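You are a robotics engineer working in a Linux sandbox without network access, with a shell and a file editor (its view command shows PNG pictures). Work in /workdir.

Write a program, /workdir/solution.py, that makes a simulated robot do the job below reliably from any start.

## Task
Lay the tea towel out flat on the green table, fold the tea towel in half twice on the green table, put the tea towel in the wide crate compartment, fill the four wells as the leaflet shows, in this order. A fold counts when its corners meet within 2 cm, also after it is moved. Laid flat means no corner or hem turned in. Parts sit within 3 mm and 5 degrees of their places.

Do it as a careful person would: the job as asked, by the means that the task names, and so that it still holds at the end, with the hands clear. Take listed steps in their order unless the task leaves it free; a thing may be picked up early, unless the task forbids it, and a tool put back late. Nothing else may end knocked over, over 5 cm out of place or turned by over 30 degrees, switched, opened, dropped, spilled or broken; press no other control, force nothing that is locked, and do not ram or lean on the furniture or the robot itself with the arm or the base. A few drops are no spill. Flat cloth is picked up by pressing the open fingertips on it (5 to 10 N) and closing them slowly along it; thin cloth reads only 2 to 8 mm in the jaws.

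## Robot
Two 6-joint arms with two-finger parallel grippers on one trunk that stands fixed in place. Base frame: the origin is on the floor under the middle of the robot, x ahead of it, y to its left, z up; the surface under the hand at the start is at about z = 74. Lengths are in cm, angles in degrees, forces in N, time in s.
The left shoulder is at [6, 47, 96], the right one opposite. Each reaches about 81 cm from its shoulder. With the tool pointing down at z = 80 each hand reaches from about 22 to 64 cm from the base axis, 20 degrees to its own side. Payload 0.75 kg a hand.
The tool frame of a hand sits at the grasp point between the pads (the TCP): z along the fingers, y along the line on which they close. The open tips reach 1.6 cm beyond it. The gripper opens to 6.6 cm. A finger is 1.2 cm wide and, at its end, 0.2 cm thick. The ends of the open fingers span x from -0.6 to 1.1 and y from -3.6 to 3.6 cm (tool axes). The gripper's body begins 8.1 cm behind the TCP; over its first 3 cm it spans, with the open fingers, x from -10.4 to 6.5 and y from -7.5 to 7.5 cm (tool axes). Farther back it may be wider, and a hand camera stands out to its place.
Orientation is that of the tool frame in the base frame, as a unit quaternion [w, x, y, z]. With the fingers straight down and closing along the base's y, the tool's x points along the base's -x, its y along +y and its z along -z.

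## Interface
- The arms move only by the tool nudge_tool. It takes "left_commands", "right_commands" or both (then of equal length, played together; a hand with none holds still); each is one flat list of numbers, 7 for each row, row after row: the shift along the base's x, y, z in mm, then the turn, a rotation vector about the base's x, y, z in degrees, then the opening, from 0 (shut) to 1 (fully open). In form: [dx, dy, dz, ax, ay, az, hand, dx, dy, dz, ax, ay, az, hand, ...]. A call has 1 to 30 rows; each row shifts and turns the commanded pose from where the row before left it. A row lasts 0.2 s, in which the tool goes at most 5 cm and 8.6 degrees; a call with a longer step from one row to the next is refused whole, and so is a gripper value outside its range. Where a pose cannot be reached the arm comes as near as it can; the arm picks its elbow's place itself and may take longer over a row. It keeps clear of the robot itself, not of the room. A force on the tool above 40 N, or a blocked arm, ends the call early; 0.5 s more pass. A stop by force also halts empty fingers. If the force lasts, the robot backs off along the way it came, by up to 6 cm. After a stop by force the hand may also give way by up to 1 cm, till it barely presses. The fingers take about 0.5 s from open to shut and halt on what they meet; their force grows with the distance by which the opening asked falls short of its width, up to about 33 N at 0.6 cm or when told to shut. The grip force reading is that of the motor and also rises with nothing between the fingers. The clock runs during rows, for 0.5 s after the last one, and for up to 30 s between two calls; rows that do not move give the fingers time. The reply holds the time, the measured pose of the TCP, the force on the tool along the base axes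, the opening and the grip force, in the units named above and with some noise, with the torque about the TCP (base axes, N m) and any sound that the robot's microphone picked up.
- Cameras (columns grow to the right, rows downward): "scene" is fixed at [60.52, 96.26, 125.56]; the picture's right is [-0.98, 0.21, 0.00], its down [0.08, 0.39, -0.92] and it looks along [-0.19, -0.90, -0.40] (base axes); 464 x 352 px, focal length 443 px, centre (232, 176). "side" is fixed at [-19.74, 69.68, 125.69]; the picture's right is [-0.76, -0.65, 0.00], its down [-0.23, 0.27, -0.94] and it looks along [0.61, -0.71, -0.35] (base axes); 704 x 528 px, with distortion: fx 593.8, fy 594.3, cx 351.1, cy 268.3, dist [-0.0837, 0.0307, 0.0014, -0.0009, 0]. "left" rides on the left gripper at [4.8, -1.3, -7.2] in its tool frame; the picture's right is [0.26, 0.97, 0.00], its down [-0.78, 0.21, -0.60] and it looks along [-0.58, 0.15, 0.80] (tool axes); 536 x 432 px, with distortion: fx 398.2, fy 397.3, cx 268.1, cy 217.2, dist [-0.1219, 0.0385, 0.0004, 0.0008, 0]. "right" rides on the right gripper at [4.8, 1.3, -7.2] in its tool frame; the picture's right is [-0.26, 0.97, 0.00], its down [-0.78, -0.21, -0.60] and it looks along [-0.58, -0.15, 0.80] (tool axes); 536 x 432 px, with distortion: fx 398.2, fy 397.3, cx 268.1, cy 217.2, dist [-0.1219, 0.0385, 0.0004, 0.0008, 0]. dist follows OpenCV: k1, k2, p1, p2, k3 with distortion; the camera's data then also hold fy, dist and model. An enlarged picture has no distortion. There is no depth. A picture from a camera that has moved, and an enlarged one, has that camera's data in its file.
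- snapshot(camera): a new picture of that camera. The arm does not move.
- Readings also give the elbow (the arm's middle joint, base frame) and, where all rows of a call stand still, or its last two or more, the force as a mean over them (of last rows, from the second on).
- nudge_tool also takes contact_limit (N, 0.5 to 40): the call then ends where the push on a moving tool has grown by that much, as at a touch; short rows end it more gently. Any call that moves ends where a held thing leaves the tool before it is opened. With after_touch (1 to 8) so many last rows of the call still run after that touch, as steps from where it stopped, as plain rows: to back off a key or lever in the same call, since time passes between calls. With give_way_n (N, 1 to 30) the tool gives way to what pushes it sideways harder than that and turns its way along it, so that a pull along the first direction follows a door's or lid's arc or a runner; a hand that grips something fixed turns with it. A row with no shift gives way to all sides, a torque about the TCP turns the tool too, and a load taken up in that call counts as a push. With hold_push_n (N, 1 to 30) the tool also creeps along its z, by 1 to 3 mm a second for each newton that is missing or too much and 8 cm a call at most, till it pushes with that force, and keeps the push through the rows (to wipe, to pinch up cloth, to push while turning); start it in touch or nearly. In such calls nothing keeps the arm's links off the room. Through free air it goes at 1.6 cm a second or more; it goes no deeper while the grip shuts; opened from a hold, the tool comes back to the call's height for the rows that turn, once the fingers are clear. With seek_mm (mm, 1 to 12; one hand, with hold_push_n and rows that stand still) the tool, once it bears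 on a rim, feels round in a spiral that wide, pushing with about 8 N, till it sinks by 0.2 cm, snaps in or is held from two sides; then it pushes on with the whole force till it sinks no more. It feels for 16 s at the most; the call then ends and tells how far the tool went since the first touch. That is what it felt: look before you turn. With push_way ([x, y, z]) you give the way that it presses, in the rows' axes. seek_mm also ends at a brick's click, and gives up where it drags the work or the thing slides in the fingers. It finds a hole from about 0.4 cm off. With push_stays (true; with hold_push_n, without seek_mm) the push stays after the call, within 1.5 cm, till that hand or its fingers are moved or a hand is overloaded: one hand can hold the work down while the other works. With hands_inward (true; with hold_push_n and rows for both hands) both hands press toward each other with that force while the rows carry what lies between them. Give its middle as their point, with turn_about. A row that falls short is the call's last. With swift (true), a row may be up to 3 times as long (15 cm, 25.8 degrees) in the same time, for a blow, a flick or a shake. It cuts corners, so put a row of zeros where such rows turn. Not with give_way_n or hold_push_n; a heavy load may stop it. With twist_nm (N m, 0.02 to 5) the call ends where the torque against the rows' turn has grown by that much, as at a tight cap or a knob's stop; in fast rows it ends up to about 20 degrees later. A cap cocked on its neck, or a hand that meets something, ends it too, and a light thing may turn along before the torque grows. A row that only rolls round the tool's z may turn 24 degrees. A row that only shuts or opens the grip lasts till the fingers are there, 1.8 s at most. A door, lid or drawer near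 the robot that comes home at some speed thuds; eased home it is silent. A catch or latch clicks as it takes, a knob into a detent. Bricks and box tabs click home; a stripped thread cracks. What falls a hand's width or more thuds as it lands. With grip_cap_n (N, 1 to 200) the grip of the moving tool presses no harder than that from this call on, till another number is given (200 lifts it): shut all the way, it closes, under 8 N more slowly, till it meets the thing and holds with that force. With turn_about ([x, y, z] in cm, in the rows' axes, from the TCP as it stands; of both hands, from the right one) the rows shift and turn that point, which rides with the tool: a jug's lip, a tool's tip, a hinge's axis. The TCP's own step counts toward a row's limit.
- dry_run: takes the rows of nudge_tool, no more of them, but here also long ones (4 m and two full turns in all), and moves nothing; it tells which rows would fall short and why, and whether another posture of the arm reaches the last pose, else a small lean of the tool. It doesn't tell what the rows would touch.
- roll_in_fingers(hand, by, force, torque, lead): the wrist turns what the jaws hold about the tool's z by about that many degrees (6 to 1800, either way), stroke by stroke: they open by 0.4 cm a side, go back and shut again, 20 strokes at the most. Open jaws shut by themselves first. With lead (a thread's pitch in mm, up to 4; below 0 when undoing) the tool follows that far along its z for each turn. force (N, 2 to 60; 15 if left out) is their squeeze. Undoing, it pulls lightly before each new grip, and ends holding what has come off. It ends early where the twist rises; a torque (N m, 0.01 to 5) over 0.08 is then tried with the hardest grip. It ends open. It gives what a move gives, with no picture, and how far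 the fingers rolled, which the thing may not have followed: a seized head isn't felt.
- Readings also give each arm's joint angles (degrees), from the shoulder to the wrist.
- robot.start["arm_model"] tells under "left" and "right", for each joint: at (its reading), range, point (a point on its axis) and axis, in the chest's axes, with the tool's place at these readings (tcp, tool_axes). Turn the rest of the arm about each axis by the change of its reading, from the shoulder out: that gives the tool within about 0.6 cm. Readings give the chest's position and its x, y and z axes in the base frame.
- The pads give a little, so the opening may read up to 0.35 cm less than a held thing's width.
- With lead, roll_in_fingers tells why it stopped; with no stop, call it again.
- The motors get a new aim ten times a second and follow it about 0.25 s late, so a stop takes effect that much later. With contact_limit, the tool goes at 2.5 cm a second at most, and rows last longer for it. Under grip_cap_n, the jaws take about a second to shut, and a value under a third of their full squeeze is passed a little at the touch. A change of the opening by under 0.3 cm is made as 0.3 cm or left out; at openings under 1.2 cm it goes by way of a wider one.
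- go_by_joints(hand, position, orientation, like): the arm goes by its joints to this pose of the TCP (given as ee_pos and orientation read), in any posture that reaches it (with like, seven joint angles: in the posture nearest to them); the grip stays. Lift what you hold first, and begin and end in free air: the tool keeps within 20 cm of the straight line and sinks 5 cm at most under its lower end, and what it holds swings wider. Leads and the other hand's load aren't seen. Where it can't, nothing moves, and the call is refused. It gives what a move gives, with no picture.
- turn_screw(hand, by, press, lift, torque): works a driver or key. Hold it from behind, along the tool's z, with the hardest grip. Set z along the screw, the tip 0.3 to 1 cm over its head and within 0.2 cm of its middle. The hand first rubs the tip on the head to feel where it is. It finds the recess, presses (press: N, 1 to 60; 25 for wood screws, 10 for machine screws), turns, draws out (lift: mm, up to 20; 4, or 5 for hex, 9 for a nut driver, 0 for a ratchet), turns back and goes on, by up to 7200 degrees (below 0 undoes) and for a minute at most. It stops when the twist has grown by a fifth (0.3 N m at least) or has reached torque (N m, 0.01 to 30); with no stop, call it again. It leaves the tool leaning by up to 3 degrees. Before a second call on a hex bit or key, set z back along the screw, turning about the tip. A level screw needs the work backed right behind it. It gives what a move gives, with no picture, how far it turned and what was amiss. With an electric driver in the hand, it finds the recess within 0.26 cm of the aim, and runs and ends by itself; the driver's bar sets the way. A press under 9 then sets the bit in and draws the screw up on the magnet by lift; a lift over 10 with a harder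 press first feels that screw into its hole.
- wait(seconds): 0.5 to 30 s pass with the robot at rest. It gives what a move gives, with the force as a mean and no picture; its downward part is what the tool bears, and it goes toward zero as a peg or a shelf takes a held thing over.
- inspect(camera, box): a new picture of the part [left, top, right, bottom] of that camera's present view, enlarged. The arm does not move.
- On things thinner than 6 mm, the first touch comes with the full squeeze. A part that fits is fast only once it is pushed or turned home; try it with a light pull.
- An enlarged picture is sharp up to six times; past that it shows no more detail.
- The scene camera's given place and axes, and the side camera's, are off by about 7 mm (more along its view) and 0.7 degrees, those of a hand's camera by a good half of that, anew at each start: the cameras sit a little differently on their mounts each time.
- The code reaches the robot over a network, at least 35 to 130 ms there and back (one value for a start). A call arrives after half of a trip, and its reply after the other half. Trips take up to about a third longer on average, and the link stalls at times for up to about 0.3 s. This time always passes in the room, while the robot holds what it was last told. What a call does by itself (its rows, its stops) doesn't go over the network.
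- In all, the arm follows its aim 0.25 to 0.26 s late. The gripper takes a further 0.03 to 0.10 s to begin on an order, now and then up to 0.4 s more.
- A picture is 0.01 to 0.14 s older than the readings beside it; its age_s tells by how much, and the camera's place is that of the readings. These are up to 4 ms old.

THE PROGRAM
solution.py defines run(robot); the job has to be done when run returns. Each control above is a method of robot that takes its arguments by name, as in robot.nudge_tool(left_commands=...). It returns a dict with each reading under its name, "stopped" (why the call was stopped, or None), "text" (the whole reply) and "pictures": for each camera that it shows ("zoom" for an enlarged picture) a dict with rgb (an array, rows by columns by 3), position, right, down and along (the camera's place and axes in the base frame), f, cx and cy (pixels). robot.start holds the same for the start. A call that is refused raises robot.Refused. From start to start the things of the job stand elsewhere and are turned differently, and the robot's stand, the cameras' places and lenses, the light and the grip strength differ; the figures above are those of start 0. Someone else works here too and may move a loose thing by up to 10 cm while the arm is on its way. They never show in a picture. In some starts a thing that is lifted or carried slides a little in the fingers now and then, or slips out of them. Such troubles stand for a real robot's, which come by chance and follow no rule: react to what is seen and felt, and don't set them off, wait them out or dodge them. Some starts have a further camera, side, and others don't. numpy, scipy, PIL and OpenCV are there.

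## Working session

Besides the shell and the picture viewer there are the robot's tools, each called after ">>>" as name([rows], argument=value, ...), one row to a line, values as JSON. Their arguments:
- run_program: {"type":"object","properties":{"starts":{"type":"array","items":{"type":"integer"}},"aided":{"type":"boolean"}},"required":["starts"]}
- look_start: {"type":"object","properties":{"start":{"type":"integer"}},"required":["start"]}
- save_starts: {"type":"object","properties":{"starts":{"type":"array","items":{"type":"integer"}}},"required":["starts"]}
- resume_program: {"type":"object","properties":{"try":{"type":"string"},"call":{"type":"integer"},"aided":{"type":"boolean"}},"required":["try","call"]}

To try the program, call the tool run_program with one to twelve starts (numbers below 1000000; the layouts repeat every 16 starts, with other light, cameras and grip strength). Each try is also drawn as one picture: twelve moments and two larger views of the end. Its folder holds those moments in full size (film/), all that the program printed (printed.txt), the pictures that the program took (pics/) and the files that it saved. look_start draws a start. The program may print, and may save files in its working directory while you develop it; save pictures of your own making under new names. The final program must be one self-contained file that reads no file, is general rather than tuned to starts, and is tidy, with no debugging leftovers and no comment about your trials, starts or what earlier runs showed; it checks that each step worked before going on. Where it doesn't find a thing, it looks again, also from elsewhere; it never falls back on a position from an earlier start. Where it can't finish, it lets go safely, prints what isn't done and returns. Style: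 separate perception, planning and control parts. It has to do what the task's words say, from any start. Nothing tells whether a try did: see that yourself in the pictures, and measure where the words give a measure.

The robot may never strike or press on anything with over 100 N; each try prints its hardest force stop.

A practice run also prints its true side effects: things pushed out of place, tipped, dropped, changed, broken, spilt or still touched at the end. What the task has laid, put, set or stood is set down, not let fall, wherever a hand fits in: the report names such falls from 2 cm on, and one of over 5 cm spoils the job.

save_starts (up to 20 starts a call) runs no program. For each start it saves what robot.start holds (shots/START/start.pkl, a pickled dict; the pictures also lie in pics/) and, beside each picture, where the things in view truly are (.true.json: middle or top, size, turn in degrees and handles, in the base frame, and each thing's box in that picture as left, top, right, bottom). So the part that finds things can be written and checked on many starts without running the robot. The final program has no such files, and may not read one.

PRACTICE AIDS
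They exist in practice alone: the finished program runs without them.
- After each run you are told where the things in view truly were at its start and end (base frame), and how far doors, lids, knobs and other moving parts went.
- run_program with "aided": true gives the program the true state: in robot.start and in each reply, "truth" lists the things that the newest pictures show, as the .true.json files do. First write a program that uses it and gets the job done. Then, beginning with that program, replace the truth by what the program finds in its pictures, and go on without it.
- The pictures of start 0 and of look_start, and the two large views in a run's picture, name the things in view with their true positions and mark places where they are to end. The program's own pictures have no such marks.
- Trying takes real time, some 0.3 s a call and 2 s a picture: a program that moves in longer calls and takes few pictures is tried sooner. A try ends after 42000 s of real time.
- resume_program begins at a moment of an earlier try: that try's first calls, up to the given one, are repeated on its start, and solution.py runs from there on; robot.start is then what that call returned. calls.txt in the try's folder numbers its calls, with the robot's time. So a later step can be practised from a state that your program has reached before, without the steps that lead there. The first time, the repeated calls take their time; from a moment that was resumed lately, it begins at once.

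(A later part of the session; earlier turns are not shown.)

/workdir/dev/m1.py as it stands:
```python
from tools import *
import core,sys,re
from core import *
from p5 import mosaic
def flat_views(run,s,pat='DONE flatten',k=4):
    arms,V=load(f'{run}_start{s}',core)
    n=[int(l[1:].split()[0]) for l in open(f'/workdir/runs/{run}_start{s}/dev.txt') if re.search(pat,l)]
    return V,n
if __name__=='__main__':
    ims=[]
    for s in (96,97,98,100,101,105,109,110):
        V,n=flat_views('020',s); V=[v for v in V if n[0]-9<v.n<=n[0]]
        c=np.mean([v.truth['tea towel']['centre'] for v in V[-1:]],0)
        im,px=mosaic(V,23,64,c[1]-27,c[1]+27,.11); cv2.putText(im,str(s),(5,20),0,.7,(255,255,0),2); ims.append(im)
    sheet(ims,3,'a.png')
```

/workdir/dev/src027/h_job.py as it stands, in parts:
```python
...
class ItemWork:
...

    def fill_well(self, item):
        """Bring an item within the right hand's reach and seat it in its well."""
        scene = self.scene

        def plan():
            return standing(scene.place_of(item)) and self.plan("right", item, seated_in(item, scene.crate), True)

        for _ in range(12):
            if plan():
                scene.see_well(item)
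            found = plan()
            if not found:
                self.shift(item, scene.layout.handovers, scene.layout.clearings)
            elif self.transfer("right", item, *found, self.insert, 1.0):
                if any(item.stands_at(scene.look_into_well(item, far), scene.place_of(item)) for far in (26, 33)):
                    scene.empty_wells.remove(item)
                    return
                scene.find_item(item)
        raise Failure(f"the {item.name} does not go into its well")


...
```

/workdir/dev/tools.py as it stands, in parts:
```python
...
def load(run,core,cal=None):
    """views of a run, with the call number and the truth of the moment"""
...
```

>>> run_program(starts=[160,161,162,163,164,165,166,167,168,173,174,171], aided=true)

```text
start 160: the program ran to its end; ended at 365 s after 247 calls; force stops 0; side effects: none; picture: runs/027_start160/film.png
truly, at the start (base frame, cm): tea towel middle [50.5, -1.8, 75.9], its own corners [[42.8, 6.1, 74.1], [51.4, 5.1, 74.1], [61.1, 6.1, 74.1], [52.5, -19.1, 74.2]], 28% lying open; green table top [55.0, -14.0, 74.0], turned 90.0 degrees; wide crate compartment top [42.0, -40.5, 74.5], turned -90.0 degrees; candle tin middle [71.5, 28.8, 76.8], turned -127.0 degrees; wax melt bar middle [50.0, 11.7, 77.7], turned -149.0 degrees; blue matchbox middle [51.9, 35.8, 76.8], turned 110.0 degrees; small oil bottle middle [39.9, 23.9, 77.8], turned 53.0 degrees; gift crate middle [42.0, -44.0, 75.8], turned -90.0 degrees
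truly, at the end (base frame, cm): tea towel middle [37.8, 16.3, 74.4], its own corners [[48.6, 8.4, 74.1], [48.1, 8.1, 74.2], [48.6, 8.8, 74.3], [48.3, 9.1, 74.6]], 26% lying open; green table top [55.0, -14.0, 74.0], turned 90.0 degrees; wide crate compartment top [42.0, -40.5, 74.5], turned -90.0 degrees; candle tin middle [71.5, 28.8, 76.8], turned -127.0 degrees; wax melt bar middle [61.2, 37.6, 77.7], turned 165.0 degrees; blue matchbox middle [53.9, 41.0, 76.8], turned -179.0 degrees; small oil bottle middle [54.1, 33.3, 77.8], turned 80.0 degrees; gift crate middle [42.0, -44.0, 75.8], turned -90.0 degrees
Stopped: the towel does not lie evenly folded. Not done: put it in the crate, put the candle tin in its well, put the wax melt bar in its well, put the matchbox in its well, put the oil bottle in its well.

start 161: the program ran to its end; ended at 727 s after 487 calls; force stops 0; side effects: none; picture: runs/027_start161/film.png
truly, at the start (base frame, cm): tea towel middle [45.1, -7.5, 75.8], its own corners [[36.3, -1.5, 74.1], [44.1, -1.3, 74.1], [51.6, 3.2, 74.1], [53.2, -23.7, 74.2]], 29% lying open; green table top [55.0, -19.0, 74.0], turned 90.0 degrees; wide crate compartment top [42.0, -45.5, 74.5], turned -90.0 degrees; candle tin middle [57.5, 0.9, 76.8], turned 67.0 degrees; wax melt bar middle [54.2, 16.2, 77.7], turned 75.0 degrees; blue matchbox middle [39.7, 16.7, 76.8], turned -89.0 degrees; small oil bottle middle [34.3, 24.8, 77.8], turned -76.0 degrees; gift crate middle [42.0, -49.0, 75.8], turned -90.0 degrees
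truly, at the end (base frame, cm): tea towel middle [44.3, -2.7, 74.1], its own corners [[59.8, -25.4, 74.1], [32.2, -22.7, 74.3], [28.0, 19.7, 74.5], [59.6, 20.4, 74.1]], 100% lying open; green table top [55.0, -19.0, 74.0], turned 90.0 degrees; wide crate compartment top [42.0, -45.5, 74.5], turned -90.0 degrees; candle tin middle [64.2, 25.2, 76.8], turned 61.0 degrees; wax melt bar middle [53.9, 28.6, 77.7], turned 150.0 degrees; blue matchbox middle [60.4, 32.6, 76.8], turned 1.0 degrees; small oil bottle middle [54.2, 36.7, 77.8], turned -48.0 degrees
le "solution.py", line 2298, in g
    if before: before(self, *a)
               ~~~~~~^^^^^^^^^^
  File "solution.py", line 2376, in check
    if TAP.t > limit: raise KeyboardInterrupt
                      ^^^^^^^^^^^^^^^^^^^^^^^
KeyboardInterrupt

start 162: the program ran to its end; ended at 847 s after 591 calls; force stops 0; side effects: none; picture: runs/027_start162/film.png
truly, at the start (base frame, cm): tea towel middle [40.2, 4.6, 76.0], its own corners [[38.1, 15.3, 74.1], [43.4, 9.9, 74.1], [56.4, 0.1, 76.7], [33.0, -10.7, 74.3]], 27% lying open; green table top [55.0, -4.0, 74.0], turned 90.0 degrees; wide crate compartment top [42.0, -30.5, 74.5], turned -90.0 degrees; candle tin middle [48.5, 20.4, 76.8], turned 151.0 degrees; wax melt bar middle [69.0, 23.9, 77.7], turned 103.0 degrees; blue matchbox middle [47.5, 49.8, 76.8], turned 152.0 degrees; small oil bottle middle [30.1, 22.2, 77.8], turned -166.0 degrees; gift crate middle [42.0, -34.0, 75.8], turned -90.0 degrees
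truly, at the end (base frame, cm): tea towel middle [42.2, -30.8, 74.9], its own corners [[32.0, -38.4, 75.5], [32.3, -39.0, 75.7], [30.8, -38.4, 74.7], [30.9, -37.9, 74.6]], 27% lying open; green table top [55.0, -4.0, 74.0], turned 90.0 degrees; wide crate compartment top [42.0, -30.2, 74.5], turned -91.0 degrees; candle tin middle [51.6, -44.4, 78.2], turned -13.0 degrees; wax melt bar middle [44.4, -44.4, 79.1], turned -91.0 degrees; blue matchbox middle [54.0, 47.3, 76.8], turned -179.0 degrees; small oil bottle middle [63.5, 44.4, 77.8], turned -138.0 degrees; gift crate middle [42.0, -33.7, 75.8], turned -91.0 degrees; leaflet middle [72.6, -39.8, 87.3], turned -85.0 degrees
le "solution.py", line 2298, in g
    if before: before(self, *a)
               ~~~~~~^^^^^^^^^^
  File "solution.py", line 2376, in check
    if TAP.t > limit: raise KeyboardInterrupt
                      ^^^^^^^^^^^^^^^^^^^^^^^
KeyboardInterrupt

start 163: the program ran to its end; ended at 762 s after 508 calls; force stops 0; side effects: none; picture: runs/027_start163/film.png
truly, at the start (base frame, cm): tea towel middle [43.0, 4.9, 75.8], its own corners [[34.0, 12.2, 74.1], [42.1, 11.3, 74.1], [55.5, 14.3, 74.1], [46.7, -12.0, 74.1]], 29% lying open; green table top [55.0, -4.0, 74.0], turned 90.0 degrees; wide crate compartment top [42.0, -30.5, 74.5], turned -90.0 degrees; candle tin middle [43.8, 35.1, 76.8], turned 0.0 degrees; wax melt bar middle [58.6, 25.3, 77.7], turned -157.0 degrees; blue matchbox middle [29.1, 26.2, 76.8], turned 148.0 degrees; small oil bottle middle [48.1, 42.6, 77.8], turned -111.0 degrees
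truly, at the end (base frame, cm): tea towel middle [40.7, -29.6, 75.1], its own corners [[30.7, -37.7, 75.3], [31.7, -37.8, 75.1], [29.2, -33.8, 74.6], [30.3, -35.5, 74.6]], 25% lying open; green table top [55.0, -4.0, 74.0], turned 90.0 degrees; wide crate compartment top [41.1, -30.0, 74.5], turned -90.0 degrees; candle tin middle [50.6, -44.1, 78.2], turned -117.0 degrees; wax melt bar middle [43.7, -44.1, 79.1], turned 91.0 degrees; blue matchbox middle [37.5, -44.2, 78.2], turned 90.0 degrees; small oil bottle middle [31.4, -44.1, 79.2], turned 101.0 degrees; gift crate middle [41.1, -33.5, 75.8], turned -90.0 degrees

start 164: the program ran to its end; ended at 499 s after 329 calls; force stops 0; side effects: none; picture: runs/027_start164/film.png
truly, at the start (base frame, cm): tea towel middle [43.8, -0.7, 75.9], its own corners [[40.7, 9.6, 74.1], [47.0, 5.1, 74.1], [60.6, -2.7, 74.1], [37.7, -12.9, 74.1]], 26% lying open; green table top [54.9, -14.0, 74.0], turned 90.0 degrees; wide crate compartment top [42.0, -40.5, 74.5], turned -90.0 degrees; candle tin middle [64.4, 16.4, 76.8], turned -4.0 degrees; wax melt bar middle [56.0, 16.7, 77.7], turned 164.0 degrees; blue matchbox middle [50.9, 38.7, 76.8], turned 65.0 degrees; small oil bottle middle [30.1, 7.4, 77.8], turned 166.0 degrees; gift crate middle [42.0, -44.0, 75.8], turned -90.0 degrees
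truly, at the end (base frame, cm): tea towel middle [41.3, -40.1, 74.9], its own corners [[31.5, -48.4, 75.1], [32.0, -48.7, 75.0], [31.7, -49.5, 74.8], [31.6, -49.0, 74.6]], 26% lying open; green table top [54.9, -14.0, 74.0], turned 90.0 degrees; wide crate compartment top [41.3, -40.1, 74.5], turned -90.0 degrees; candle tin middle [73.8, 15.6, 76.8], turned 0.0 degrees; wax melt bar middle [54.6, 33.1, 77.7], turned 164.0 degrees; blue matchbox middle [54.4, 40.7, 76.8], turned 89.0 degrees; small oil bottle middle [61.0, 37.2, 77.8], turned -137.0 degrees; gift crate middle [41.3, -43.6, 75.8], turned -90.0 degrees; leaflet middle [71.5, -48.3, 87.3], turned -78.0 degrees
Stopped: there is no way to move the candle tin. Not done: put the candle tin in its well, put the wax melt bar in its well, put the matchbox in its well, put the oil bottle in its well.

start 165: the program ran to its end; ended at 757 s after 514 calls; force stops 0; side effects: none; picture: runs/027_start165/film.png
truly, at the start (base frame, cm): tea towel middle [46.6, 11.8, 75.9], its own corners [[38.0, 18.8, 74.1], [46.6, 19.0, 74.1], [59.8, 20.1, 76.7], [50.5, -5.8, 74.1]], 28% lying open; green table top [54.9, -4.0, 74.0], turned 90.0 degrees; wide crate compartment top [42.0, -30.5, 74.5], turned -90.0 degrees; candle tin middle [59.0, 48.4, 76.8], turned -82.0 degrees; wax melt bar middle [28.0, 35.3, 77.7], turned -161.0 degrees; blue matchbox middle [40.6, 21.9, 76.8], turned -156.0 degrees; small oil bottle middle [34.4, 40.6, 77.8], turned -174.0 degrees; gift crate middle [42.0, -34.0, 75.8], turned -90.0 degrees
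truly, at the end (base frame, cm): tea towel middle [41.2, -30.3, 75.1], its own corners [[31.7, -38.7, 75.0], [32.6, -39.0, 74.7], [31.1, -38.9, 75.0], [30.7, -36.1, 74.6]], 25% lying open; green table top [54.9, -4.0, 74.0], turned 90.0 degrees; wide crate compartment top [41.8, -30.6, 74.5], turned -90.0 degrees; candle tin middle [51.6, -44.6, 78.2], turned 125.0 degrees; wax melt bar middle [44.6, -44.6, 79.1], turned 90.0 degrees; blue matchbox middle [38.4, -44.7, 78.2], turned 90.0 degrees; small oil bottle middle [32.2, -44.6, 79.2], turned 80.0 degrees; gift crate middle [41.9, -34.1, 75.8], turned -90.0 degrees; leaflet middle [73.3, -38.4, 87.3], turned -97.0 degrees

start 166: the program ran to its end; ended at 882 s after 581 calls; force stops 0; side effects: none; picture: runs/027_start166/film.png
truly, at the start (base frame, cm): tea towel middle [41.2, -7.5, 76.1], its own corners [[38.7, 3.1, 74.1], [44.6, -3.3, 74.1], [57.5, -8.8, 74.1], [32.8, -22.6, 74.1]], 29% lying open; green table top [54.9, -14.0, 74.0], turned 90.0 degrees; wide crate compartment top [42.0, -40.5, 74.5], turned -90.0 degrees; candle tin middle [32.9, 11.3, 76.8], turned 174.0 degrees; wax melt bar middle [48.1, 15.2, 77.7], turned 45.0 degrees; blue matchbox middle [60.3, 23.0, 76.8], turned -25.0 degrees; small oil bottle middle [54.2, 32.1, 77.8], turned -123.0 degrees; gift crate middle [42.0, -44.0, 75.8], turned -90.0 degrees; leaflet middle [72.0, -43.5, 87.3], turned -94.0 degrees
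truly, at the end (base frame, cm): tea towel middle [41.5, -40.7, 74.9], its own corners [[31.3, -48.0, 76.3], [32.3, -48.3, 75.1], [30.8, -48.8, 74.7], [31.4, -48.4, 74.6]], 26% lying open; green table top [54.9, -14.0, 74.0], turned 90.0 degrees; wide crate compartment top [41.5, -40.1, 74.5], turned -90.0 degrees; candle tin middle [62.8, 30.5, 76.8], turned -179.0 degrees; wax melt bar middle [60.3, 37.4, 77.7], turned -15.0 degrees; blue matchbox middle [53.2, 41.1, 76.8], turned 0.0 degrees; small oil bottle middle [54.2, 32.1, 77.8], turned -123.0 degrees; gift crate middle [41.5, -43.6, 75.8], turned -90.0 degrees; leaflet middle [72.0, -43.5, 87.3], turned -94.0 degrees
le "solution.py", line 2298, in g
    if before: before(self, *a)
               ~~~~~~^^^^^^^^^^
  File "solution.py", line 2376, in check
    if TAP.t > limit: raise KeyboardInterrupt
                      ^^^^^^^^^^^^^^^^^^^^^^^
KeyboardInterrupt

start 167: the program ran to its end; ended at 733 s after 507 calls; force stops 0; side effects: none; picture: runs/027_start167/film.png
truly, at the start (base frame, cm): tea towel middle [49.7, 1.8, 76.2], its own corners [[46.1, 12.2, 74.1], [52.5, 6.8, 74.1], [59.0, 3.2, 75.4], [42.0, -9.7, 74.1]], 24% lying open; green table top [55.0, -14.0, 74.0], turned 90.0 degrees; wide crate compartment top [42.0, -40.5, 74.5], turned -90.0 degrees; candle tin middle [39.1, 13.1, 76.8], turned 41.0 degrees; wax melt bar middle [36.2, 33.6, 77.7], turned 130.0 degrees; blue matchbox middle [31.2, 22.8, 76.8], turned -164.0 degrees; small oil bottle middle [69.1, 20.7, 77.8], turned -74.0 degrees; gift crate middle [42.0, -44.0, 75.8], turned -90.0 degrees
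truly, at the end (base frame, cm): tea towel middle [41.1, -40.8, 74.8], its own corners [[30.8, -48.5, 75.7], [30.6, -48.5, 75.5], [30.1, -48.7, 75.4], [30.5, -48.2, 74.6]], 27% lying open; green table top [55.0, -14.0, 74.0], turned 90.0 degrees; wide crate compartment top [41.1, -40.1, 74.5], turned -90.0 degrees; candle tin middle [50.8, -54.3, 78.2], turned -45.0 degrees; wax melt bar middle [43.7, -54.1, 79.1], turned -91.0 degrees; blue matchbox middle [37.6, -54.3, 78.2], turned -90.0 degrees; small oil bottle middle [31.4, -54.2, 79.2], turned -160.0 degrees; gift crate middle [41.1, -43.6, 75.8], turned -90.0 degrees; leaflet middle [74.8, -44.9, 87.3], turned -91.0 degrees

start 168: the program ran to its end; ended at 707 s after 484 calls; force stops 0; side effects: none; picture: runs/027_start168/film.png
truly, at the start (base frame, cm): tea towel middle [48.6, -6.6, 75.7], its own corners [[40.3, 0.0, 74.1], [48.1, -0.4, 74.1], [61.2, 1.8, 76.7], [50.5, -23.8, 74.2]], 28% lying open; green table top [60.0, -19.0, 74.0], turned 90.0 degrees; wide crate compartment top [47.0, -45.5, 74.5], turned -90.0 degrees; candle tin middle [47.1, 8.4, 76.8], turned -145.0 degrees; wax melt bar middle [55.4, 18.1, 77.7], turned -61.0 degrees; blue matchbox middle [30.5, 5.1, 76.8], turned 28.0 degrees; small oil bottle middle [57.6, 25.7, 77.8], turned -165.0 degrees; gift crate middle [47.0, -49.0, 75.8], turned -90.0 degrees
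truly, at the end (base frame, cm): tea towel middle [49.2, -45.1, 76.4], its own corners [[49.2, -32.4, 78.8], [55.5, -39.1, 74.6], [57.3, -39.8, 74.7], [63.4, -48.9, 74.7]], 25% lying open; green table top [60.0, -19.0, 74.0], turned 90.0 degrees; wide crate compartment top [46.3, -45.1, 74.5], turned -90.0 degrees; candle tin middle [62.3, 32.0, 76.8], turned -178.0 degrees; wax melt bar middle [56.1, 36.3, 77.7], turned -15.0 degrees; blue matchbox middle [65.1, 25.3, 76.8], turned 59.0 degrees; small oil bottle middle [57.6, 25.7, 77.8], turned -165.0 degrees; gift crate middle [46.3, -48.6, 75.8], turned -90.0 degrees
Stopped: the towel does not lie folded inside the compartment. Not done: put it in the crate, put the candle tin in its well, put the wax melt bar in its well, put the matchbox in its well, put the oil bottle in its well.

start 173: the program ran to its end; ended at 813 s after 550 calls; force stops 0; side effects: none; picture: runs/027_start173/film.png
truly, at the start (base frame, cm): tea towel middle [49.9, -14.3, 75.9], its own corners [[42.2, -5.7, 74.1], [50.3, -7.8, 74.1], [63.3, -6.8, 74.2], [51.3, -31.2, 74.2]], 29% lying open; green table top [59.9, -19.0, 74.0], turned 90.0 degrees; wide crate compartment top [47.0, -45.5, 74.5], turned -90.0 degrees; candle tin middle [60.8, 4.1, 76.8], turned 57.0 degrees; wax melt bar middle [50.7, 18.4, 77.7], turned 163.0 degrees; blue matchbox middle [30.3, 14.5, 76.8], turned 159.0 degrees; small oil bottle middle [43.6, 35.8, 77.8], turned 35.0 degrees; gift crate middle [47.0, -49.0, 75.8], turned -90.0 degrees
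truly, at the end (base frame, cm): tea towel middle [46.3, -44.4, 75.3], its own corners [[36.9, -53.0, 75.4], [38.7, -53.5, 74.6], [36.1, -52.6, 75.2], [35.4, -46.2, 74.6]], 24% lying open; green table top [59.9, -19.0, 74.0], turned 90.0 degrees; wide crate compartment top [46.4, -45.0, 74.5], turned -90.0 degrees; candle tin middle [56.1, -59.1, 78.2], turned -63.0 degrees; wax melt bar middle [49.0, -59.1, 79.1], turned -89.0 degrees; blue matchbox middle [42.9, -59.1, 78.2], turned -90.0 degrees; small oil bottle middle [36.7, -59.2, 79.2], turned -85.0 degrees; gift crate middle [46.4, -48.5, 75.8], turned -90.0 degrees

start 174: the program ran to its end; ended at 201 s after 150 calls; force stops 0; side effects: gs towel on the floor; picture: runs/027_start174/film.png
truly, at the start (base frame, cm): tea towel middle [46.5, -15.2, 76.1], its own corners [[42.3, -4.9, 74.1], [49.4, -10.0, 74.1], [59.2, -13.1, 76.9], [40.0, -28.5, 74.2]], 25% lying open; green table top [54.9, -24.0, 74.0], turned 90.0 degrees; wide crate compartment top [42.0, -50.5, 74.5], turned -90.0 degrees; candle tin middle [41.5, 27.8, 76.8], turned 133.0 degrees; wax melt bar middle [37.9, 5.7, 77.7], turned -30.0 degrees; blue matchbox middle [49.1, 9.1, 76.8], turned -135.0 degrees; small oil bottle middle [28.9, 15.4, 77.8], turned -178.0 degrees; gift crate middle [42.0, -54.0, 75.8], turned -90.0 degrees; leaflet middle [67.6, -57.9, 87.3], turned -89.0 degrees
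truly, at the end (base frame, cm): tea towel middle [40.0, 41.6, 1.3], its own corners [[51.0, 50.3, 0.1], [46.2, 21.9, 0.1], [36.5, 43.8, 4.6], [25.3, 49.2, 0.7]], 25% lying open; green table top [54.9, -24.0, 74.0], turned 90.0 degrees; wide crate compartment top [42.0, -50.5, 74.5], turned -90.0 degrees; candle tin middle [53.9, 31.2, 76.8], turned 146.0 degrees; wax melt bar middle [68.9, 25.4, 77.7], turned -28.0 degrees; blue matchbox middle [58.7, 25.3, 76.8], turned -120.0 degrees; small oil bottle middle [63.8, 31.6, 77.8], turned -121.0 degrees; gift crate middle [42.0, -54.0, 75.8], turned -90.0 degrees; leaflet middle [67.6, -57.9, 87.3], turned -89.0 degrees
Stopped: the towel is not in sight. Not done: lay the towel flat, fold it twice, put it in the crate, put the candle tin in its well, put the wax melt bar in its well, put the matchbox in its well, put the oil bottle in its well.

start 171: the program ran to its end; ended at 760 s after 540 calls; force stops 0; side effects: none; picture: runs/027_start171/film.png
truly, at the start (base frame, cm): tea towel middle [44.9, -1.6, 75.9], its own corners [[39.0, 8.2, 74.1], [46.6, 3.1, 74.1], [61.6, 2.0, 74.1], [45.6, -18.2, 74.2]], 28% lying open; green table top [54.9, -14.0, 74.0], turned 90.0 degrees; wide crate compartment top [42.0, -40.5, 74.5], turned -90.0 degrees; candle tin middle [68.4, 16.6, 76.8], turned 47.0 degrees; wax melt bar middle [49.0, 26.2, 77.7], turned -43.0 degrees; blue matchbox middle [38.3, 23.4, 76.8], turned 172.0 degrees; small oil bottle middle [23.5, 27.4, 77.8], turned 97.0 degrees; gift crate middle [42.0, -44.0, 75.8], turned -90.0 degrees; leaflet middle [75.6, -38.3, 87.3], turned -88.0 degrees
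truly, at the end (base frame, cm): tea towel middle [41.2, -40.1, 74.9], its own corners [[31.0, -48.2, 75.0], [31.2, -48.9, 74.8], [31.2, -48.6, 74.6], [30.9, -48.1, 74.6]], 26% lying open; green table top [54.9, -14.0, 74.0], turned 90.0 degrees; wide crate compartment top [41.2, -40.2, 74.5], turned -89.0 degrees; candle tin middle [51.0, -54.1, 78.2], turned 34.0 degrees; wax melt bar middle [44.1, -54.3, 79.1], turned 91.0 degrees; blue matchbox middle [37.9, -54.4, 78.2], turned -89.0 degrees; small oil bottle middle [32.8, -54.7, 80.4], turned 87.0 degrees; gift crate middle [41.2, -43.7, 75.8], turned -89.0 degrees
Stopped: the oil bottle is not in sight. Not done: put the oil bottle in its well.
```

```bash
cd /workdir/runs; for d in 027_*; do echo "== ${d#027_start}"; grep -E "STAGE|FAILURE|MISMATCH|PACKET|LAID|in crate|REPINCH" $d/dev.txt | sed -E 's/^\[([0-9]+) ([0-9]+)s [0-9]+r\]/\1:\2s/; s/array//g; s/STAGE //; s/fill_well/W/; s/\[.(job|run|main).*//' | grep -vE " W |clear_table|fold_across|fold_lengthwise" | cut -c1-130; done
```

```text
== 160
72:96s flatten
198:280s MISMATCH 0.86 [([0.27, 0.96]), ([0.07, 0.7 ])] true [ 1.   0.5 45.7 45.2 46.1 44.8]
232:335s PACKET 23.017520397400638 [0.6 0.5 0.9 0.9 0.4 1. ]
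232:335s pack
246:362s FAILURE the towel does not lie evenly folded 
== 161
84:123s flatten
108:162s REPINCH ['left']
274:398s REPINCH ['right']
285:426s REPINCH ['right']
291:436s FAILURE a pinch missed the towel 
341:513s REPINCH ['right']
352:531s REPINCH ['right']
358:541s FAILURE a pinch missed the towel 
415:630s REPINCH ['right']
== 162
85:122s flatten
197:289s MISMATCH 1.70 [([0.2 , 0.81]), ([ 1.64, -3.7 ])] true [ 2.6  0.7 45.7 44.8 45.8 44.7]
197:289s flatten
294:416s MISMATCH 0.99 [([0.4 , 0.86]), ([0.09, 1.03])] true [ 0.7  0.6 45.9 45.5 46.1 45.3]
329:477s PACKET 23.17079934844443 [0.8 0.7 0.9 1.1 0.7 1.2]
329:477s pack
344:503s PACKET 23.012163317829916 [0.8 0.6 0.9 1.2 0.8 1.4]
400:586s LAID [0.7 0.5 1.5 1.8 1.4 2. ]
404:590s in crate [370.76000000000005, 0.0]
542:769s FAILURE an item does not go into its well ['W', 'transfer', 'insert']
543:776s FAILURE an item was lost or caught on its way ['W', 'transfer', 'put_back', 'bring']
== 163
85:124s flatten
192:275s MISMATCH 0.66 [([0.25, 0.67]), ([0.33, 0.43])] true [ 1.2  0.7 46.  45.  46.2 44.8]
240:359s PACKET 23.16501266009734 [1.  1.6 1.8 1.2 0.9 0.9]
240:359s pack
253:383s PACKET 22.863644721820933 [1.  1.6 1.7 1.2 0.7 0.8]
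310:473s LAID [1.  2.1 2.7 5.1 4.7 3.1]
314:477s in crate [352.1600000000001, 0.0]
== 164
79:110s flatten
198:284s MISMATCH 0.43 [([-0.04,  0.47]), ([0.35, 0.51])] true [ 1.2  0.9 45.7 44.4 45.1 45. ]
233:344s PACKET 23.065199573399735 [0.5 0.4 0.8 0.4 0.9 0.4]
233:344s pack
246:370s PACKET 22.88699846828331 [0.5 0.5 0.7 0.4 0.9 0.4]
301:459s LAID [0.6 0.5 0.8 0.8 1.1 0.6]
305:463s in crate [358.6000000000001, 0.0]
328:494s FAILURE there is no way to move the candle tin ['practice', 'main', 'run', 'W', 'shift']
== 165
68:97s flatten
184:280s MISMATCH 0.83 [([0.39, 0.44]), ([ 0.27, -0.55])] true [ 0.9  0.9 45.8 45.4 46.2 45. ]
251:378s PACKET 23.109227249450402 [0.9 1.6 1.7 0.9 0.1 0.9]
251:378s pack
265:404s PACKET 23.03095690040119 [0.8 1.6 1.6 0.8 0.1 0.9]
323:492s LAID [0.9 2.9 2.9 1.5 0.7 3.5]
327:496s in crate [358.68000000000006, 0.16000000000000003]
== 166
72:106s flatten
113:172s FAILURE the towel is not where it was ['flatten', 'take_long_hem', 'take_trailing_corner', 'pinch', 'aim_by_hem']
132:204s REPINCH ['left']
174:261s REPINCH ['left']
217:341s REPINCH ['left']
262:411s REPINCH ['left']
307:478s REPINCH ['left']
353:544s REPINCH ['right']
450:678s MISMATCH 0.47 [([0.3 , 0.64]), ([0.36, 0.47])] true [ 0.7  0.5 45.1 44.8 45.5 44.4]
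485:738s PACKET 22.95238860660886 [0.6 1.9 2.4 0.6 0.8 2. ]
485:738s pack
498:763s PACKET 22.844333319368637 [0.6 1.9 2.4 0.6 0.7 2. ]
555:848s LAID [1.6 0.7 1.7 1.6 1.8 1. ]
559:852s in crate [366.4800000000001, 0.0]
== 167
83:112s flatten
166:240s MISMATCH 0.44 [([0.08, 0.71]), ([0.23, 0.57])] true [ 0.5  1.  45.7 45.5 45.9 45.3]
201:297s PACKET 22.731325625553445 [0.6 0.8 1.3 0.2 0.7 0.9]
201:297s pack
214:321s PACKET 22.66143567192693 [0.5 0.8 1.5 0.4 0.8 1.2]
270:401s LAID [0.2 0.9 1.1 0.5 0.7 1. ]
274:405s in crate [357.88000000000005, 0.0]
312:463s FAILURE the candle tin is not where it was ['W', 'transfer', 'pick']
== 168
70:100s flatten
107:156s FAILURE the towel is not where it was ['flatten', 'take_long_hem', 'take_trailing_corner', 'pinch', 'aim_by_hem']
164:239s FAILURE the towel is not where it was ['flatten', 'take_long_hem', 'take_trailing_corner', 'pinch', 'aim_by_hem']
196:284s REPINCH ['right']
226:337s REPINCH ['right']
351:505s MISMATCH 0.95 [([-0.2 ,  1.01]), ([-0.24,  1.19])] true [ 1.7  1.7 45.3 45.3 45.8 44.9]
385:562s PACKET 22.6666189238169 [2.1 1.6 0.8 1.9 1.3 2.3]
385:562s pack
400:589s PACKET 22.408101282898247 [1.9 1.6 0.7 1.4 1.4 2.3]
458:670s LAID [ 9.8 11.3 22.2  1.8 11.4 12.8]
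462:674s in crate [348.12000000000006, 6.600000000000001]
483:703s FAILURE the towel does not lie folded inside the compartment ['<module>', 'practice', 'main', 'run', 'pack']
== 171
81:113s flatten
95:135s REPINCH ['left']
208:284s MISMATCH 0.57 [([0.05, 0.87]), ([0.29, 0.63])] true [ 0.7  0.5 46.  45.2 45.6 45.6]
241:338s PACKET 22.937937178059418 [0.7 0.4 1.1 1.  1.1 1.2]
241:338s pack
256:364s PACKET 22.880214665383647 [0.7 0.4 1.1 1.  1.1 1.2]
312:444s LAID [0.8 0.5 0.4 0.4 0.6 0.8]
316:448s in crate [357.68000000000006, 0.0]
539:756s FAILURE the oil bottle is not in sight 
== 173
86:116s flatten
110:155s REPINCH ['left']
135:202s REPINCH ['right']
230:331s MISMATCH 0.68 [([0.22, 0.36]), ([ 0.01, -0.07])] true [ 1.7  0.8 45.9 44.9 46.3 44.5]
265:389s PACKET 23.047570132044207 [1.7 1.2 1.8 2.2 0.9 2.1]
265:389s pack
277:413s PACKET 23.06068285404794 [1.7 1.2 1.9 2.3 1.  2.3]
337:498s LAID [1.9 6.4 7.1 2.8 1.1 8. ]
341:502s in crate [341.4000000000001, 0.0]
513:761s FAILURE an item was lost or caught on its way ['W', 'transfer', 'carry', 'bring']
== 174
94:124s flatten
108:141s REPINCH ['left']
132:177s FAILURE the towel is not where it was ['flatten', 'take_long_hem', 'take_trailing_corner', 'pinch', 'aim_by_hem']
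137:185s FAILURE the towel is not in sight ['flatten', 'see_heap', 'see_towel', 'outline', '__init__']
149:196s FAILURE the towel is not in sight ['flatten', 'see_heap', 'see_towel', 'outline', '__init__']
```

```bash
cd /workdir/runs; sed -n '/STAGE flatten/,$p' 027_start174/dev.txt | grep -vE "pressed|level" | cut -c1-210 | head -32; cat ../dev/k3.py
```

```text
[94 124s 321r] STAGE flatten
[97 128s 330r] seen [[33.2, -28.2], [57.7, -32.6], [64.4, -10.0], [38.2, -4.6]] L [23.52 24.11] W [24.96 26.73] rag 9.4 area 349
[99 128s 332r] is open 0.25 top 80.7 [[42.3, -4.9, 74.1], [49.4, -10.0, 74.1], [59.2, -13.1, 76.9], [40.0, -28.5, 74.2]]
[99 128s 332r] hem short 1 [array([38.25, -5.62]), array([ 61.16, -14.47])] 33.75 pull [-12.16   0.  ]
[99 128s 332r] pinch [('l', array([42.94, -8.5 ]), -97, 27), ('r', array([ 55.83, -15.84]), 80, 9)]
[101 131s 343r] margin 3.85
[102 131s 344r] margin 3.0
[107 139s 408r] NOTE nudge_tool ['stopped: stopped in row 5 (left hand): the held thing left the tool; the commanded pose is now the measured one']
[108 141s 423r] gathered {'l': 0.36, 'r': 0.23}
[108 141s 423r] REPINCH ['left']
[114 149s 511r] margin 3.5
[120 159s 594r] gathered {'l': 0.23}
[120 159s 594r] pinched l tip [39.17 -7.97 76.69] err [-0.15  0.09 -0.28] op 0.23 F [ 6.2 -7.4 -5.5]
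[120 159s 594r] pinched r tip [ 59.03 -15.74  79.05] err [1.04 0.49 2.26] op 0.23 F [ 2.9  1.2 -3.3]
[123 159s 598r] pinched open 0.26 top 80.9 [[37.8, -4.6, 74.1], [48.1, -8.7, 74.1], [59.6, -13.6, 80.9], [40.9, -29.3, 74.2]]
[129 172s 719r] trailed open 0.21 top 95.3 [[29.2, 17.2, 86.8], [31.7, 18.1, 76.1], [55.3, 10.0, 75.0], [39.8, -3.5, 74.5]]
[130 172s 720r] pinch [('r', array([38.93,  2.98]), 90, 3)]
[132 177s 762r] margin 0.0
[132 177s 762r] FAILURE the towel is not where it was ['flatten', 'take_long_hem', 'take_trailing_corner', 'pinch', 'aim_by_hem']
[137 185s 810r] FAILURE the towel is not in sight ['flatten', 'see_heap', 'see_towel', 'outline', '__init__']
[149 196s 846r] FAILURE the towel is not in sight ['flatten', 'see_heap', 'see_towel', 'outline', '__init__']
"""k3.py RUN start n0 n1 [start n0 n1..]: fixed camera pictures (cropped on the towel) and hand pictures in a call range"""
from tools import *
import sys
run=sys.argv[1]; A=sys.argv[3:]; cams=sys.argv[2].split(','); ims=[]
for s,a,b in zip(A[::3],A[1::3],A[2::3]):
    L=pickle.load(open(f'/workdir/runs/{run}_start{s}/log.pkl','rb'))
    for i in range(int(a),int(b)+1):
        n,kw,r=L[i]
        if n=='snapshot' and kw['camera'] in cams:
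            p=r['pictures'][kw['camera']]; im=np.array(p['rgb'])
            if kw['camera'] in('scene','side'):
                T=[t for t in r['truth'] if t['name']=='tea towel'][0]; u=proj(p,T['centre']); w=p['f']*36/np.linalg.norm(np.array(T['centre'])-p['position'])
                M=np.array([[200/w,0,200-u[0]*200/w],[0,200/w,150-u[1]*200/w]]); im=cv2.warpAffine(im,M,(400,322),flags=cv2.INTER_CUBIC)
            else: im=cv2.resize(im,(400,322),interpolation=cv2.INTER_AREA)
            cv2.putText(im,f'{s} {i} {kw["camera"]}',(5,20),0,.6,(255,255,0),2); ims.append(im)
sheet(ims,4,'a.png'); print(len(ims))
```

```bash
cd /workdir/dev; grep -A3 "trailed" ../runs/027_start16[68]/dev.txt | cut -d/ -f3- | cut -c1-170; python3 k3.py 027 left,right,scene 174 129 132 168 104 107 166 110 113
```

```text
027_start166/dev.txt:[110 167s 628r] trailed open 0.36 top 94.8 [[56.5, -9.6, 74.1], [26.7, -4.7, 74.1], [31.9, 14.9, 92.8], [40.2, 3.1, 74.5]]
027_start166/dev.txt-[111 167s 630r] pinch [('r', array([32.29, -3.05]), 90, 0)]
027_start166/dev.txt-[113 172s 667r] margin 0.0
027_start166/dev.txt-[113 172s 667r] FAILURE the towel is not where it was ['flatten', 'take_long_hem', 'take_trailing_corner', 'pinch', 'aim_by_hem']
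--
027_start168/dev.txt:[104 152s 647r] trailed open 0.4 top 94.4 [[59.7, -10.0, 74.1], [29.8, -5.6, 74.1], [32.1, 14.9, 91.7], [47.0, 7.8, 75.6]]
027_start168/dev.txt-[105 152s 649r] pinch [('r', array([35.68, -4.25]), 90, 0)]
027_start168/dev.txt-[107 156s 693r] margin 0.0
027_start168/dev.txt-[107 156s 693r] FAILURE the towel is not where it was ['flatten', 'take_long_hem', 'take_trailing_corner', 'pinch', 'aim_by_hem']
--
027_start168/dev.txt:[161 234s 1184r] trailed open 0.37 top 94.9 [[49.8, 24.5, 74.1], [55.0, 0.3, 74.4], [29.2, 3.2, 74.1], [33.8, 13.7, 93.9]]
027_start168/dev.txt-[162 234s 1186r] pinch [('r', array([36.63,  3.1 ]), 90, 0)]
027_start168/dev.txt-[164 239s 1231r] margin 0.0
027_start168/dev.txt-[164 239s 1231r] FAILURE the towel is not where it was ['flatten', 'take_long_hem', 'take_trailing_corner', 'pinch', 'aim_by_hem']
--
027_start168/dev.txt:[217 324s 1931r] trailed open 0.3 top 96.3 [[31.7, 15.9, 94.2], [32.9, 5.7, 74.4], [49.8, 0.4, 74.4], [37.8, -7.3, 74.1]]
027_start168/dev.txt-[218 324s 1933r] pinch [('r', array([42.42, -7.88]), 104, 0)]
027_start168/dev.txt-[220 328s 1960r] margin 2.9000000000000004
027_start168/dev.txt-[224 333s 2002r] level {'right': -0.22180751744508598}
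9
```

View /workdir/view/a.png

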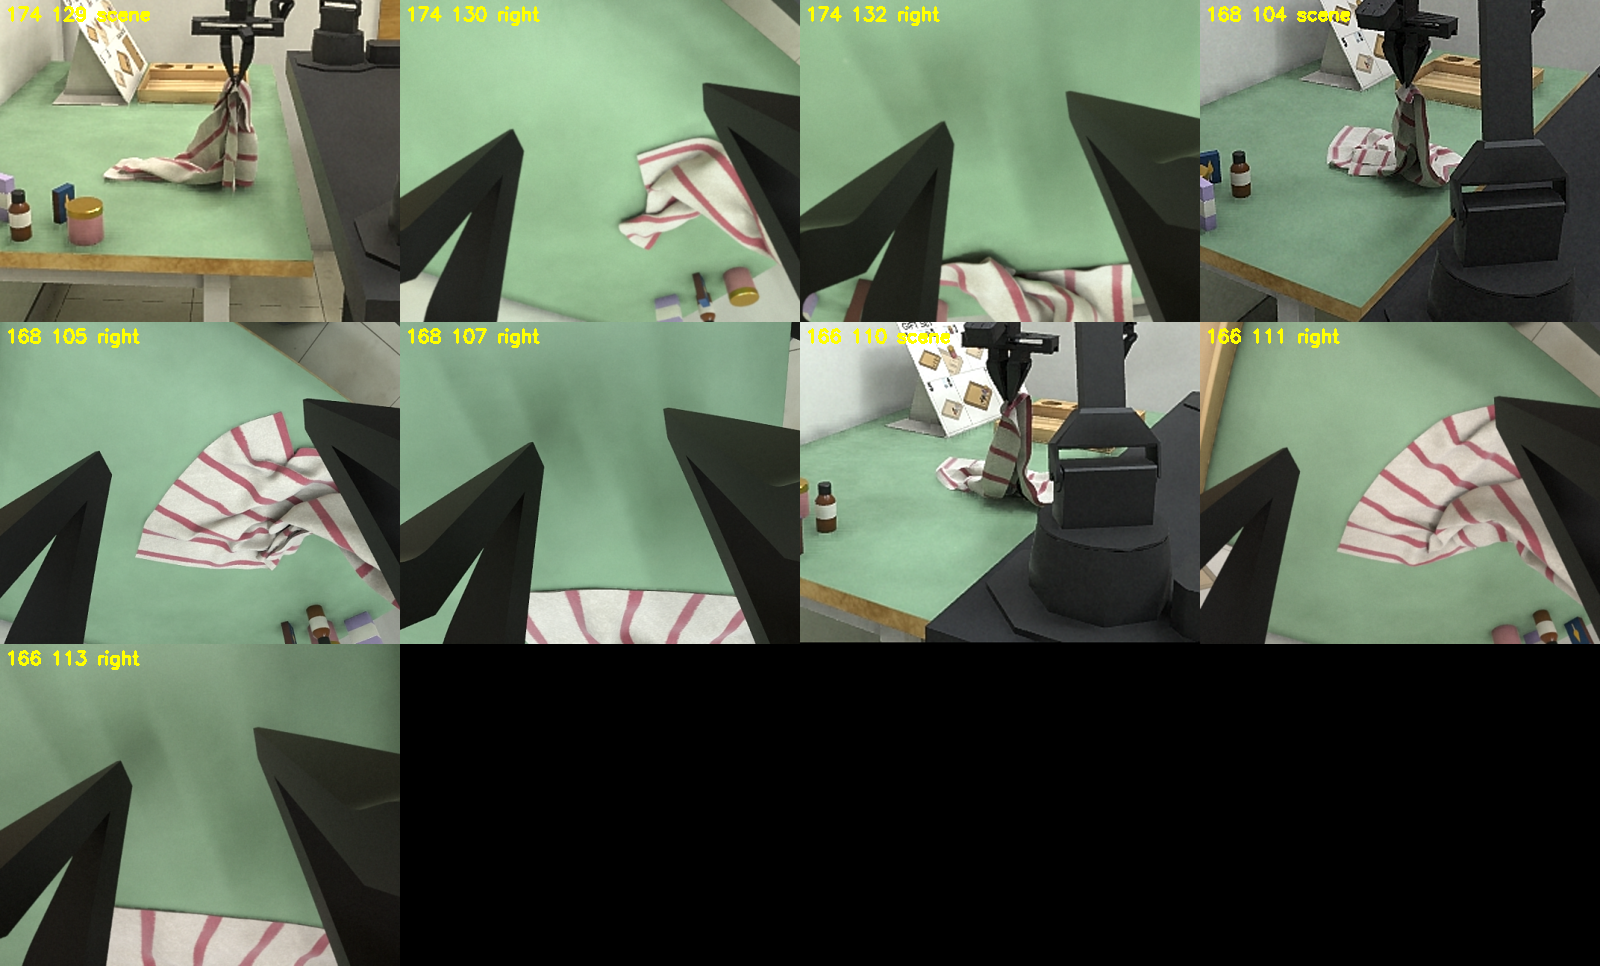

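```bash
cd /workdir/dev; python3 - <<'EOF'
from tools import *
for s,a,b in ((174,127,134),(168,103,107),(166,109,113)):
    L=pickle.load(open(f'/workdir/runs/027_start{s}/log.pkl','rb'))
    print(s,[(i,np.round(L[i][2]['left_ee_pos']).tolist()) for i in range(a,b+1) if L[i][0]=='nudge_tool'])
EOF
cd ../runs; grep -h -A1 "trailed" 02[567]_*/dev.txt | grep "pinch \[" | sed -E 's/.*array\(\[(.*)\]\), (.*)\)\]/\1 \2/' | awk '{printf "(%s %s y%s) ", $1,$2,$3}'; cat ../dev/k2.py
```

```text
174 [(127, [32.0, 13.0, 95.0]), (131, [32.0, 38.0, 100.0]), (133, [32.0, 38.0, 81.0]), (134, [32.0, 38.0, 81.0])]
168 [(106, [33.0, 38.0, 100.0])]
166 [(112, [33.0, 39.0, 100.0])]
(32.31, -8.16 y5,) (32.14, -6.34 y92,) (27.27, -4.55 y139,) (30.13, -3.54 y6,) (33.84, -9.94 y96,) (30.74, -8.23 y149,) (32.72, -9.18 y4,) (38.19, -9.85 y89,) (31.9 , y-7.92) (33.25, -7.36 y154,) (34.7 , y-9.29) (31.58, -4.44 y142,) (33.8 , y-9.87) (37.63, -12.49 y89,) (37. , y-9.05) (39.37, -5.99 y94,) (36.2 , y5.12) (36.33, -1.14 y90,) (40.37, -8.63 y76,) (40.42, -8.6 y87,) (40.82, -8.57 y96,) (33.76, -9.84 y69,) (42.19, -9.36 y84,) (37.95, -12.01 y83,) (33.04, -7.94 y63,) (38.57, -9.56 y89,) (38.64, -6.28 y90,) (36.78, -6.11 y88,) (36.55, -5.11 y90,) (33.54, -6.26 y96,) (32.29, -3.05 y90,) (37.15, -13.62 y97,) (35.68, -4.25 y90,) (36.63, 3.1 y90,) (42.42, -7.88 y104,) (33.99, -10.05 y80,) (35.95, -9.32 y90,) (38.93, 2.98 y90,) import sys,re,ast,numpy as np
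run=sys.argv[1]
for s in sys.argv[2:]:
    L=open(f'/workdir/runs/{run}_start{s}/dev.txt').read().splitlines(); pin=None; kind='heap'; ops=[]
    for i,l in enumerate(L):
        if 'UNFOLD' in l: kind='unfold'
        m=re.search(r'\] pinched open (\S+) top (\S+) (\[\[.*\]\])',l)
        if m: pin=np.array(ast.literal_eval(m.group(3)))
        m=re.search(r'\] held [lr] tip \[(.*?)\].* op (\S+)',l)
        if m: ops=(ops+[(np.array(m.group(1).split(),float),float(m.group(2)))])[-2:]
        m=re.search(r'\] held open (\S+) top (\S+) (\[\[.*\]\])',l)
        if m: H=np.array(ast.literal_eval(m.group(3))); n=int(l[1:].split()[0])
        m=re.search(r'\] ironed open (\S+) top (\S+) (\[\[.*\]\])',l)
        if m and len(ops)==2 and ops[0][0][1]>ops[1][0][1]+20:
            C=np.array(ast.literal_eval(m.group(3))); d=lambda a,b:np.linalg.norm(C[a]-C[b])
            ks=[np.argmin(np.linalg.norm(H-t,axis=1)) for t,_ in ops]
            print(s,n,kind,'near' if ops[0][0][0]<43 else 'far ',ks,'op',[o for _,o in ops],'corner-tip',*[np.round((H[k]-t),1) for k,(t,_) in zip(ks,ops)],'open',m.group(1),'W L%.1f R%.1f'%(d(2,3),d(0,1)),'top',m.group(2)); kind='again'; ops=[]
```

```bash
cd /workdir/dev; mkdir -p /tmp/states_old; mv /tmp/states/*.pkl /tmp/states_old/; python3 mkseen.py 027 2>&1 | tail -1; python3 k2.py 027 160 161 162 163 164 165 166 167 168 171 173 | sed 's/corner-tip//; s/again//' | cut -c1-150
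```

```text
160 120 heap near [np.int64(2), np.int64(1)] op [0.21, 0.23]  [-0.9  1.6 -2.6] [-1.2 -0.8 -1.2] open 0.95 W L31.3 R29.8 top 75.6
160 155  far  [np.int64(3), np.int64(0)] op [0.23, 0.23]  [ 2.1  2.6 -0.9] [ 1.4 -1.5 -1.4] open 0.99 W L31.5 R31.4 top 75.0
161 142 heap near [np.int64(2), np.int64(1)] op [0.19, 0.19]  [-1.1  0.9 -2.9] [ 1.7 -2.  -3.9] open 0.87 W L30.2 R17.9 top 76.9
161 178  far  [np.int64(3), np.int64(0)] op [0.24, 0.22]  [ 1.   2.5 -1.5] [ 0.5 -2.4 -1.2] open 0.98 W L31.3 R27.7 top 75.0
161 210  near [np.int64(2), np.int64(1)] op [0.19, 0.24]  [-2.4  0.8 -0.8] [-0.1  0.4  0.4] open 1.0 W L31.5 R28.0 top 74.8
161 247  far  [np.int64(3), np.int64(0)] op [0.22, 0.22]  [ 0.7  2.8 -1.3] [ 1.4 -1.9 -1.1] open 0.99 W L31.4 R28.2 top 74.7
161 316  far  [np.int64(3), np.int64(0)] op [0.22, 0.22]  [ 0.7  2.6 -1.5] [ 1.8 -1.5 -0.9] open 1.0 W L31.3 R28.2 top 75.0
161 385  far  [np.int64(3), np.int64(0)] op [0.22, 0.22]  [ 0.3  2.8 -1.5] [ 1.5 -1.9 -1.2] open 1.0 W L31.5 R28.4 top 74.8
161 433  near [np.int64(2), np.int64(1)] op [0.22, 0.19]  [-2.2  1.8 -0.8] [-0.1 -2.3 -1.9] open 1.0 W L31.6 R27.9 top 75.2
161 468  far  [np.int64(3), np.int64(0)] op [0.22, 0.22]  [ 0.7  2.7 -1.6] [ 0.9 -2.2 -1.1] open 1.0 W L31.6 R27.7 top 75.0
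162 125 heap near [np.int64(2), np.int64(1)] op [0.2, 0.2]  [-0.1  0.8 -1.4] [ 5.   0.2 -4.1] open 0.78 W L30.6 R12.5 top 76.9
162 155  far  [np.int64(3), np.int64(0)] op [0.2, 0.23]  [ 1.3  2.3 -1.8] [ 1.4 -1.8 -1.3] open 0.99 W L31.0 R31.0 top 74.7
162 220  near [np.int64(2), np.int64(1)] op [0.23, 0.2]  [-1.2  2.2 -1.2] [ 0.1 -0.9 -0.8] open 0.98 W L30.9 R30.2 top 75.6
162 253  far  [np.int64(3), np.int64(0)] op [0.23, 0.2]  [ 0.6  2.8 -1.8] [ 0.6 -1.9 -0.9] open 1.0 W L31.3 R31.2 top 74.8
163 123 heap near [np.int64(2), np.int64(1)] op [0.23, 0.22]  [ 0.2  2.4 -1.8] [-0.6  1.3 -3.5] open 0.78 W L27.0 R25.5 top 77.4
163 154  far  [np.int64(3), np.int64(0)] op [0.2, 0.23]  [ 1.6  2.1 -1.6] [ 0.9 -2.5 -1.5] open 0.99 W L31.4 R30.8 top 74.9
164 117 heap near [np.int64(2), np.int64(1)] op [0.19, 0.24]  [-0.4 -0.2 -2.9] [-0.4 -3.2 -2.8] open 0.92 W L30.8 R28.7 top 75.7
164 154  far  [np.int64(3), np.int64(0)] op [0.24, 0.24]  [ 1.3  1.5 -1.4] [ 0.9 -2.5 -1.6] open 1.0 W L31.3 R31.1 top 74.9
165 114 heap near [np.int64(2), np.int64(1)] op [0.25, 0.21]  [-2.   2.2 -1.4] [ 0.7  0.5 -3.9] open 0.85 W L31.4 R16.2 top 76.5
165 144  far  [np.int64(3), np.int64(0)] op [0.23, 0.25]  [ 0.7  2.1 -1.1] [ 0.5 -1.9 -1.6] open 0.99 W L31.4 R31.1 top 74.9
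166 148 heap far  [np.int64(3), np.int64(0)] op [0.4, 0.21]  [ 0.3 -1.5 -1.3] [ 0.9 -2.6 -0.4] open 0.4 W L5.2 R30.3 top 79.3
166 192  far  [np.int64(3), np.int64(0)] op [0.55, 0.2]  [-0.2 -3.8 -0.5] [ 1.2 -2.3 -1.1] open 0.44 W L3.4 R30.0 top 78.4
166 236  far  [np.int64(3), np.int64(0)] op [0.37, 0.21]  [ 0.4 -3.7 -1.5] [ 1.7 -1.6 -1.1] open 0.42 W L5.2 R29.1 top 79.4
166 282  far  [np.int64(2), np.int64(0)] op [0.42, 0.2]  [-0.2 -3.5  2.2] [ 1.4 -1.7 -1.3] open 0.45 W L4.5 R29.6 top 79.4
166 327  far  [np.int64(2), np.int64(0)] op [0.31, 0.24]  [2.4 3.8 2.3] [ 1.1 -2.2 -1.1] open 0.52 W L10.8 R27.3 top 77.7
166 372  near [np.int64(2), np.int64(1)] op [0.25, 0.22]  [-1.3  2.1 -0.7] [-1.2 -3.3 -0.9] open 0.92 W L27.4 R29.8 top 75.8
166 407  far  [np.int64(3), np.int64(0)] op [0.22, 0.21]  [ 1.5  1.7 -0.7] [ 1.5 -1.7 -1.3] open 0.97 W L29.9 R30.9 top 75.4
167 120 heap near [np.int64(2), np.int64(1)] op [0.2, 0.2]  [-1.2 -2.   2.4] [-1.8 -2.  -1.1] open 0.97 W L30.6 R31.4 top 75.3
168 245 heap near [np.int64(0), np.int64(3)] op [0.24, 0.2]  [-0.9  2.4 -1.1] [-2.9 -2.5  1.7] open 0.89 W L31.3 R24.5 top 77.1
168 280  far  [np.int64(1), np.int64(2)] op [0.2, 0.24]  [0.2 0.  2.1] [ 1.  -2.3 -0.8] open 0.97 W L31.3 R30.3 top 75.6
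168 311  near [np.int64(0), np.int64(3)] op [0.2, 0.24]  [-0.8  2.5 -1. ] [-0.6 -2.3 -1.4] open 1.0 W L31.4 R29.8 top 75.1
171 130 heap near [np.int64(2), np.int64(1)] op [0.2, 0.24]  [-0.7 -0.4 -2.2] [-1.2 -2.  -1.4] open 0.99 W L25.9 R31.6 top 75.8
171 165  far  [np.int64(3), np.int64(0)] op [0.22, 0.22]  [ 0.4  2.6 -1.6] [ 0.  -2.3 -1.5] open 1.0 W L30.8 R31.4 top 74.9
173 153 heap near [np.int64(2), np.int64(1)] op [0.23, 0.19]  [-1.4  0.9 -2.8] [ 0.9  2.6 -3.9] open 0.74 W L28.9 R18.1 top 77.1
173 190  far  [np.int64(3), np.int64(0)] op [0.23, 0.23]  [ 1.1  2.2 -1.2] [ 1.3 -2.3 -1.4] open 1.0 W L31.3 R30.6 top 75.1
```

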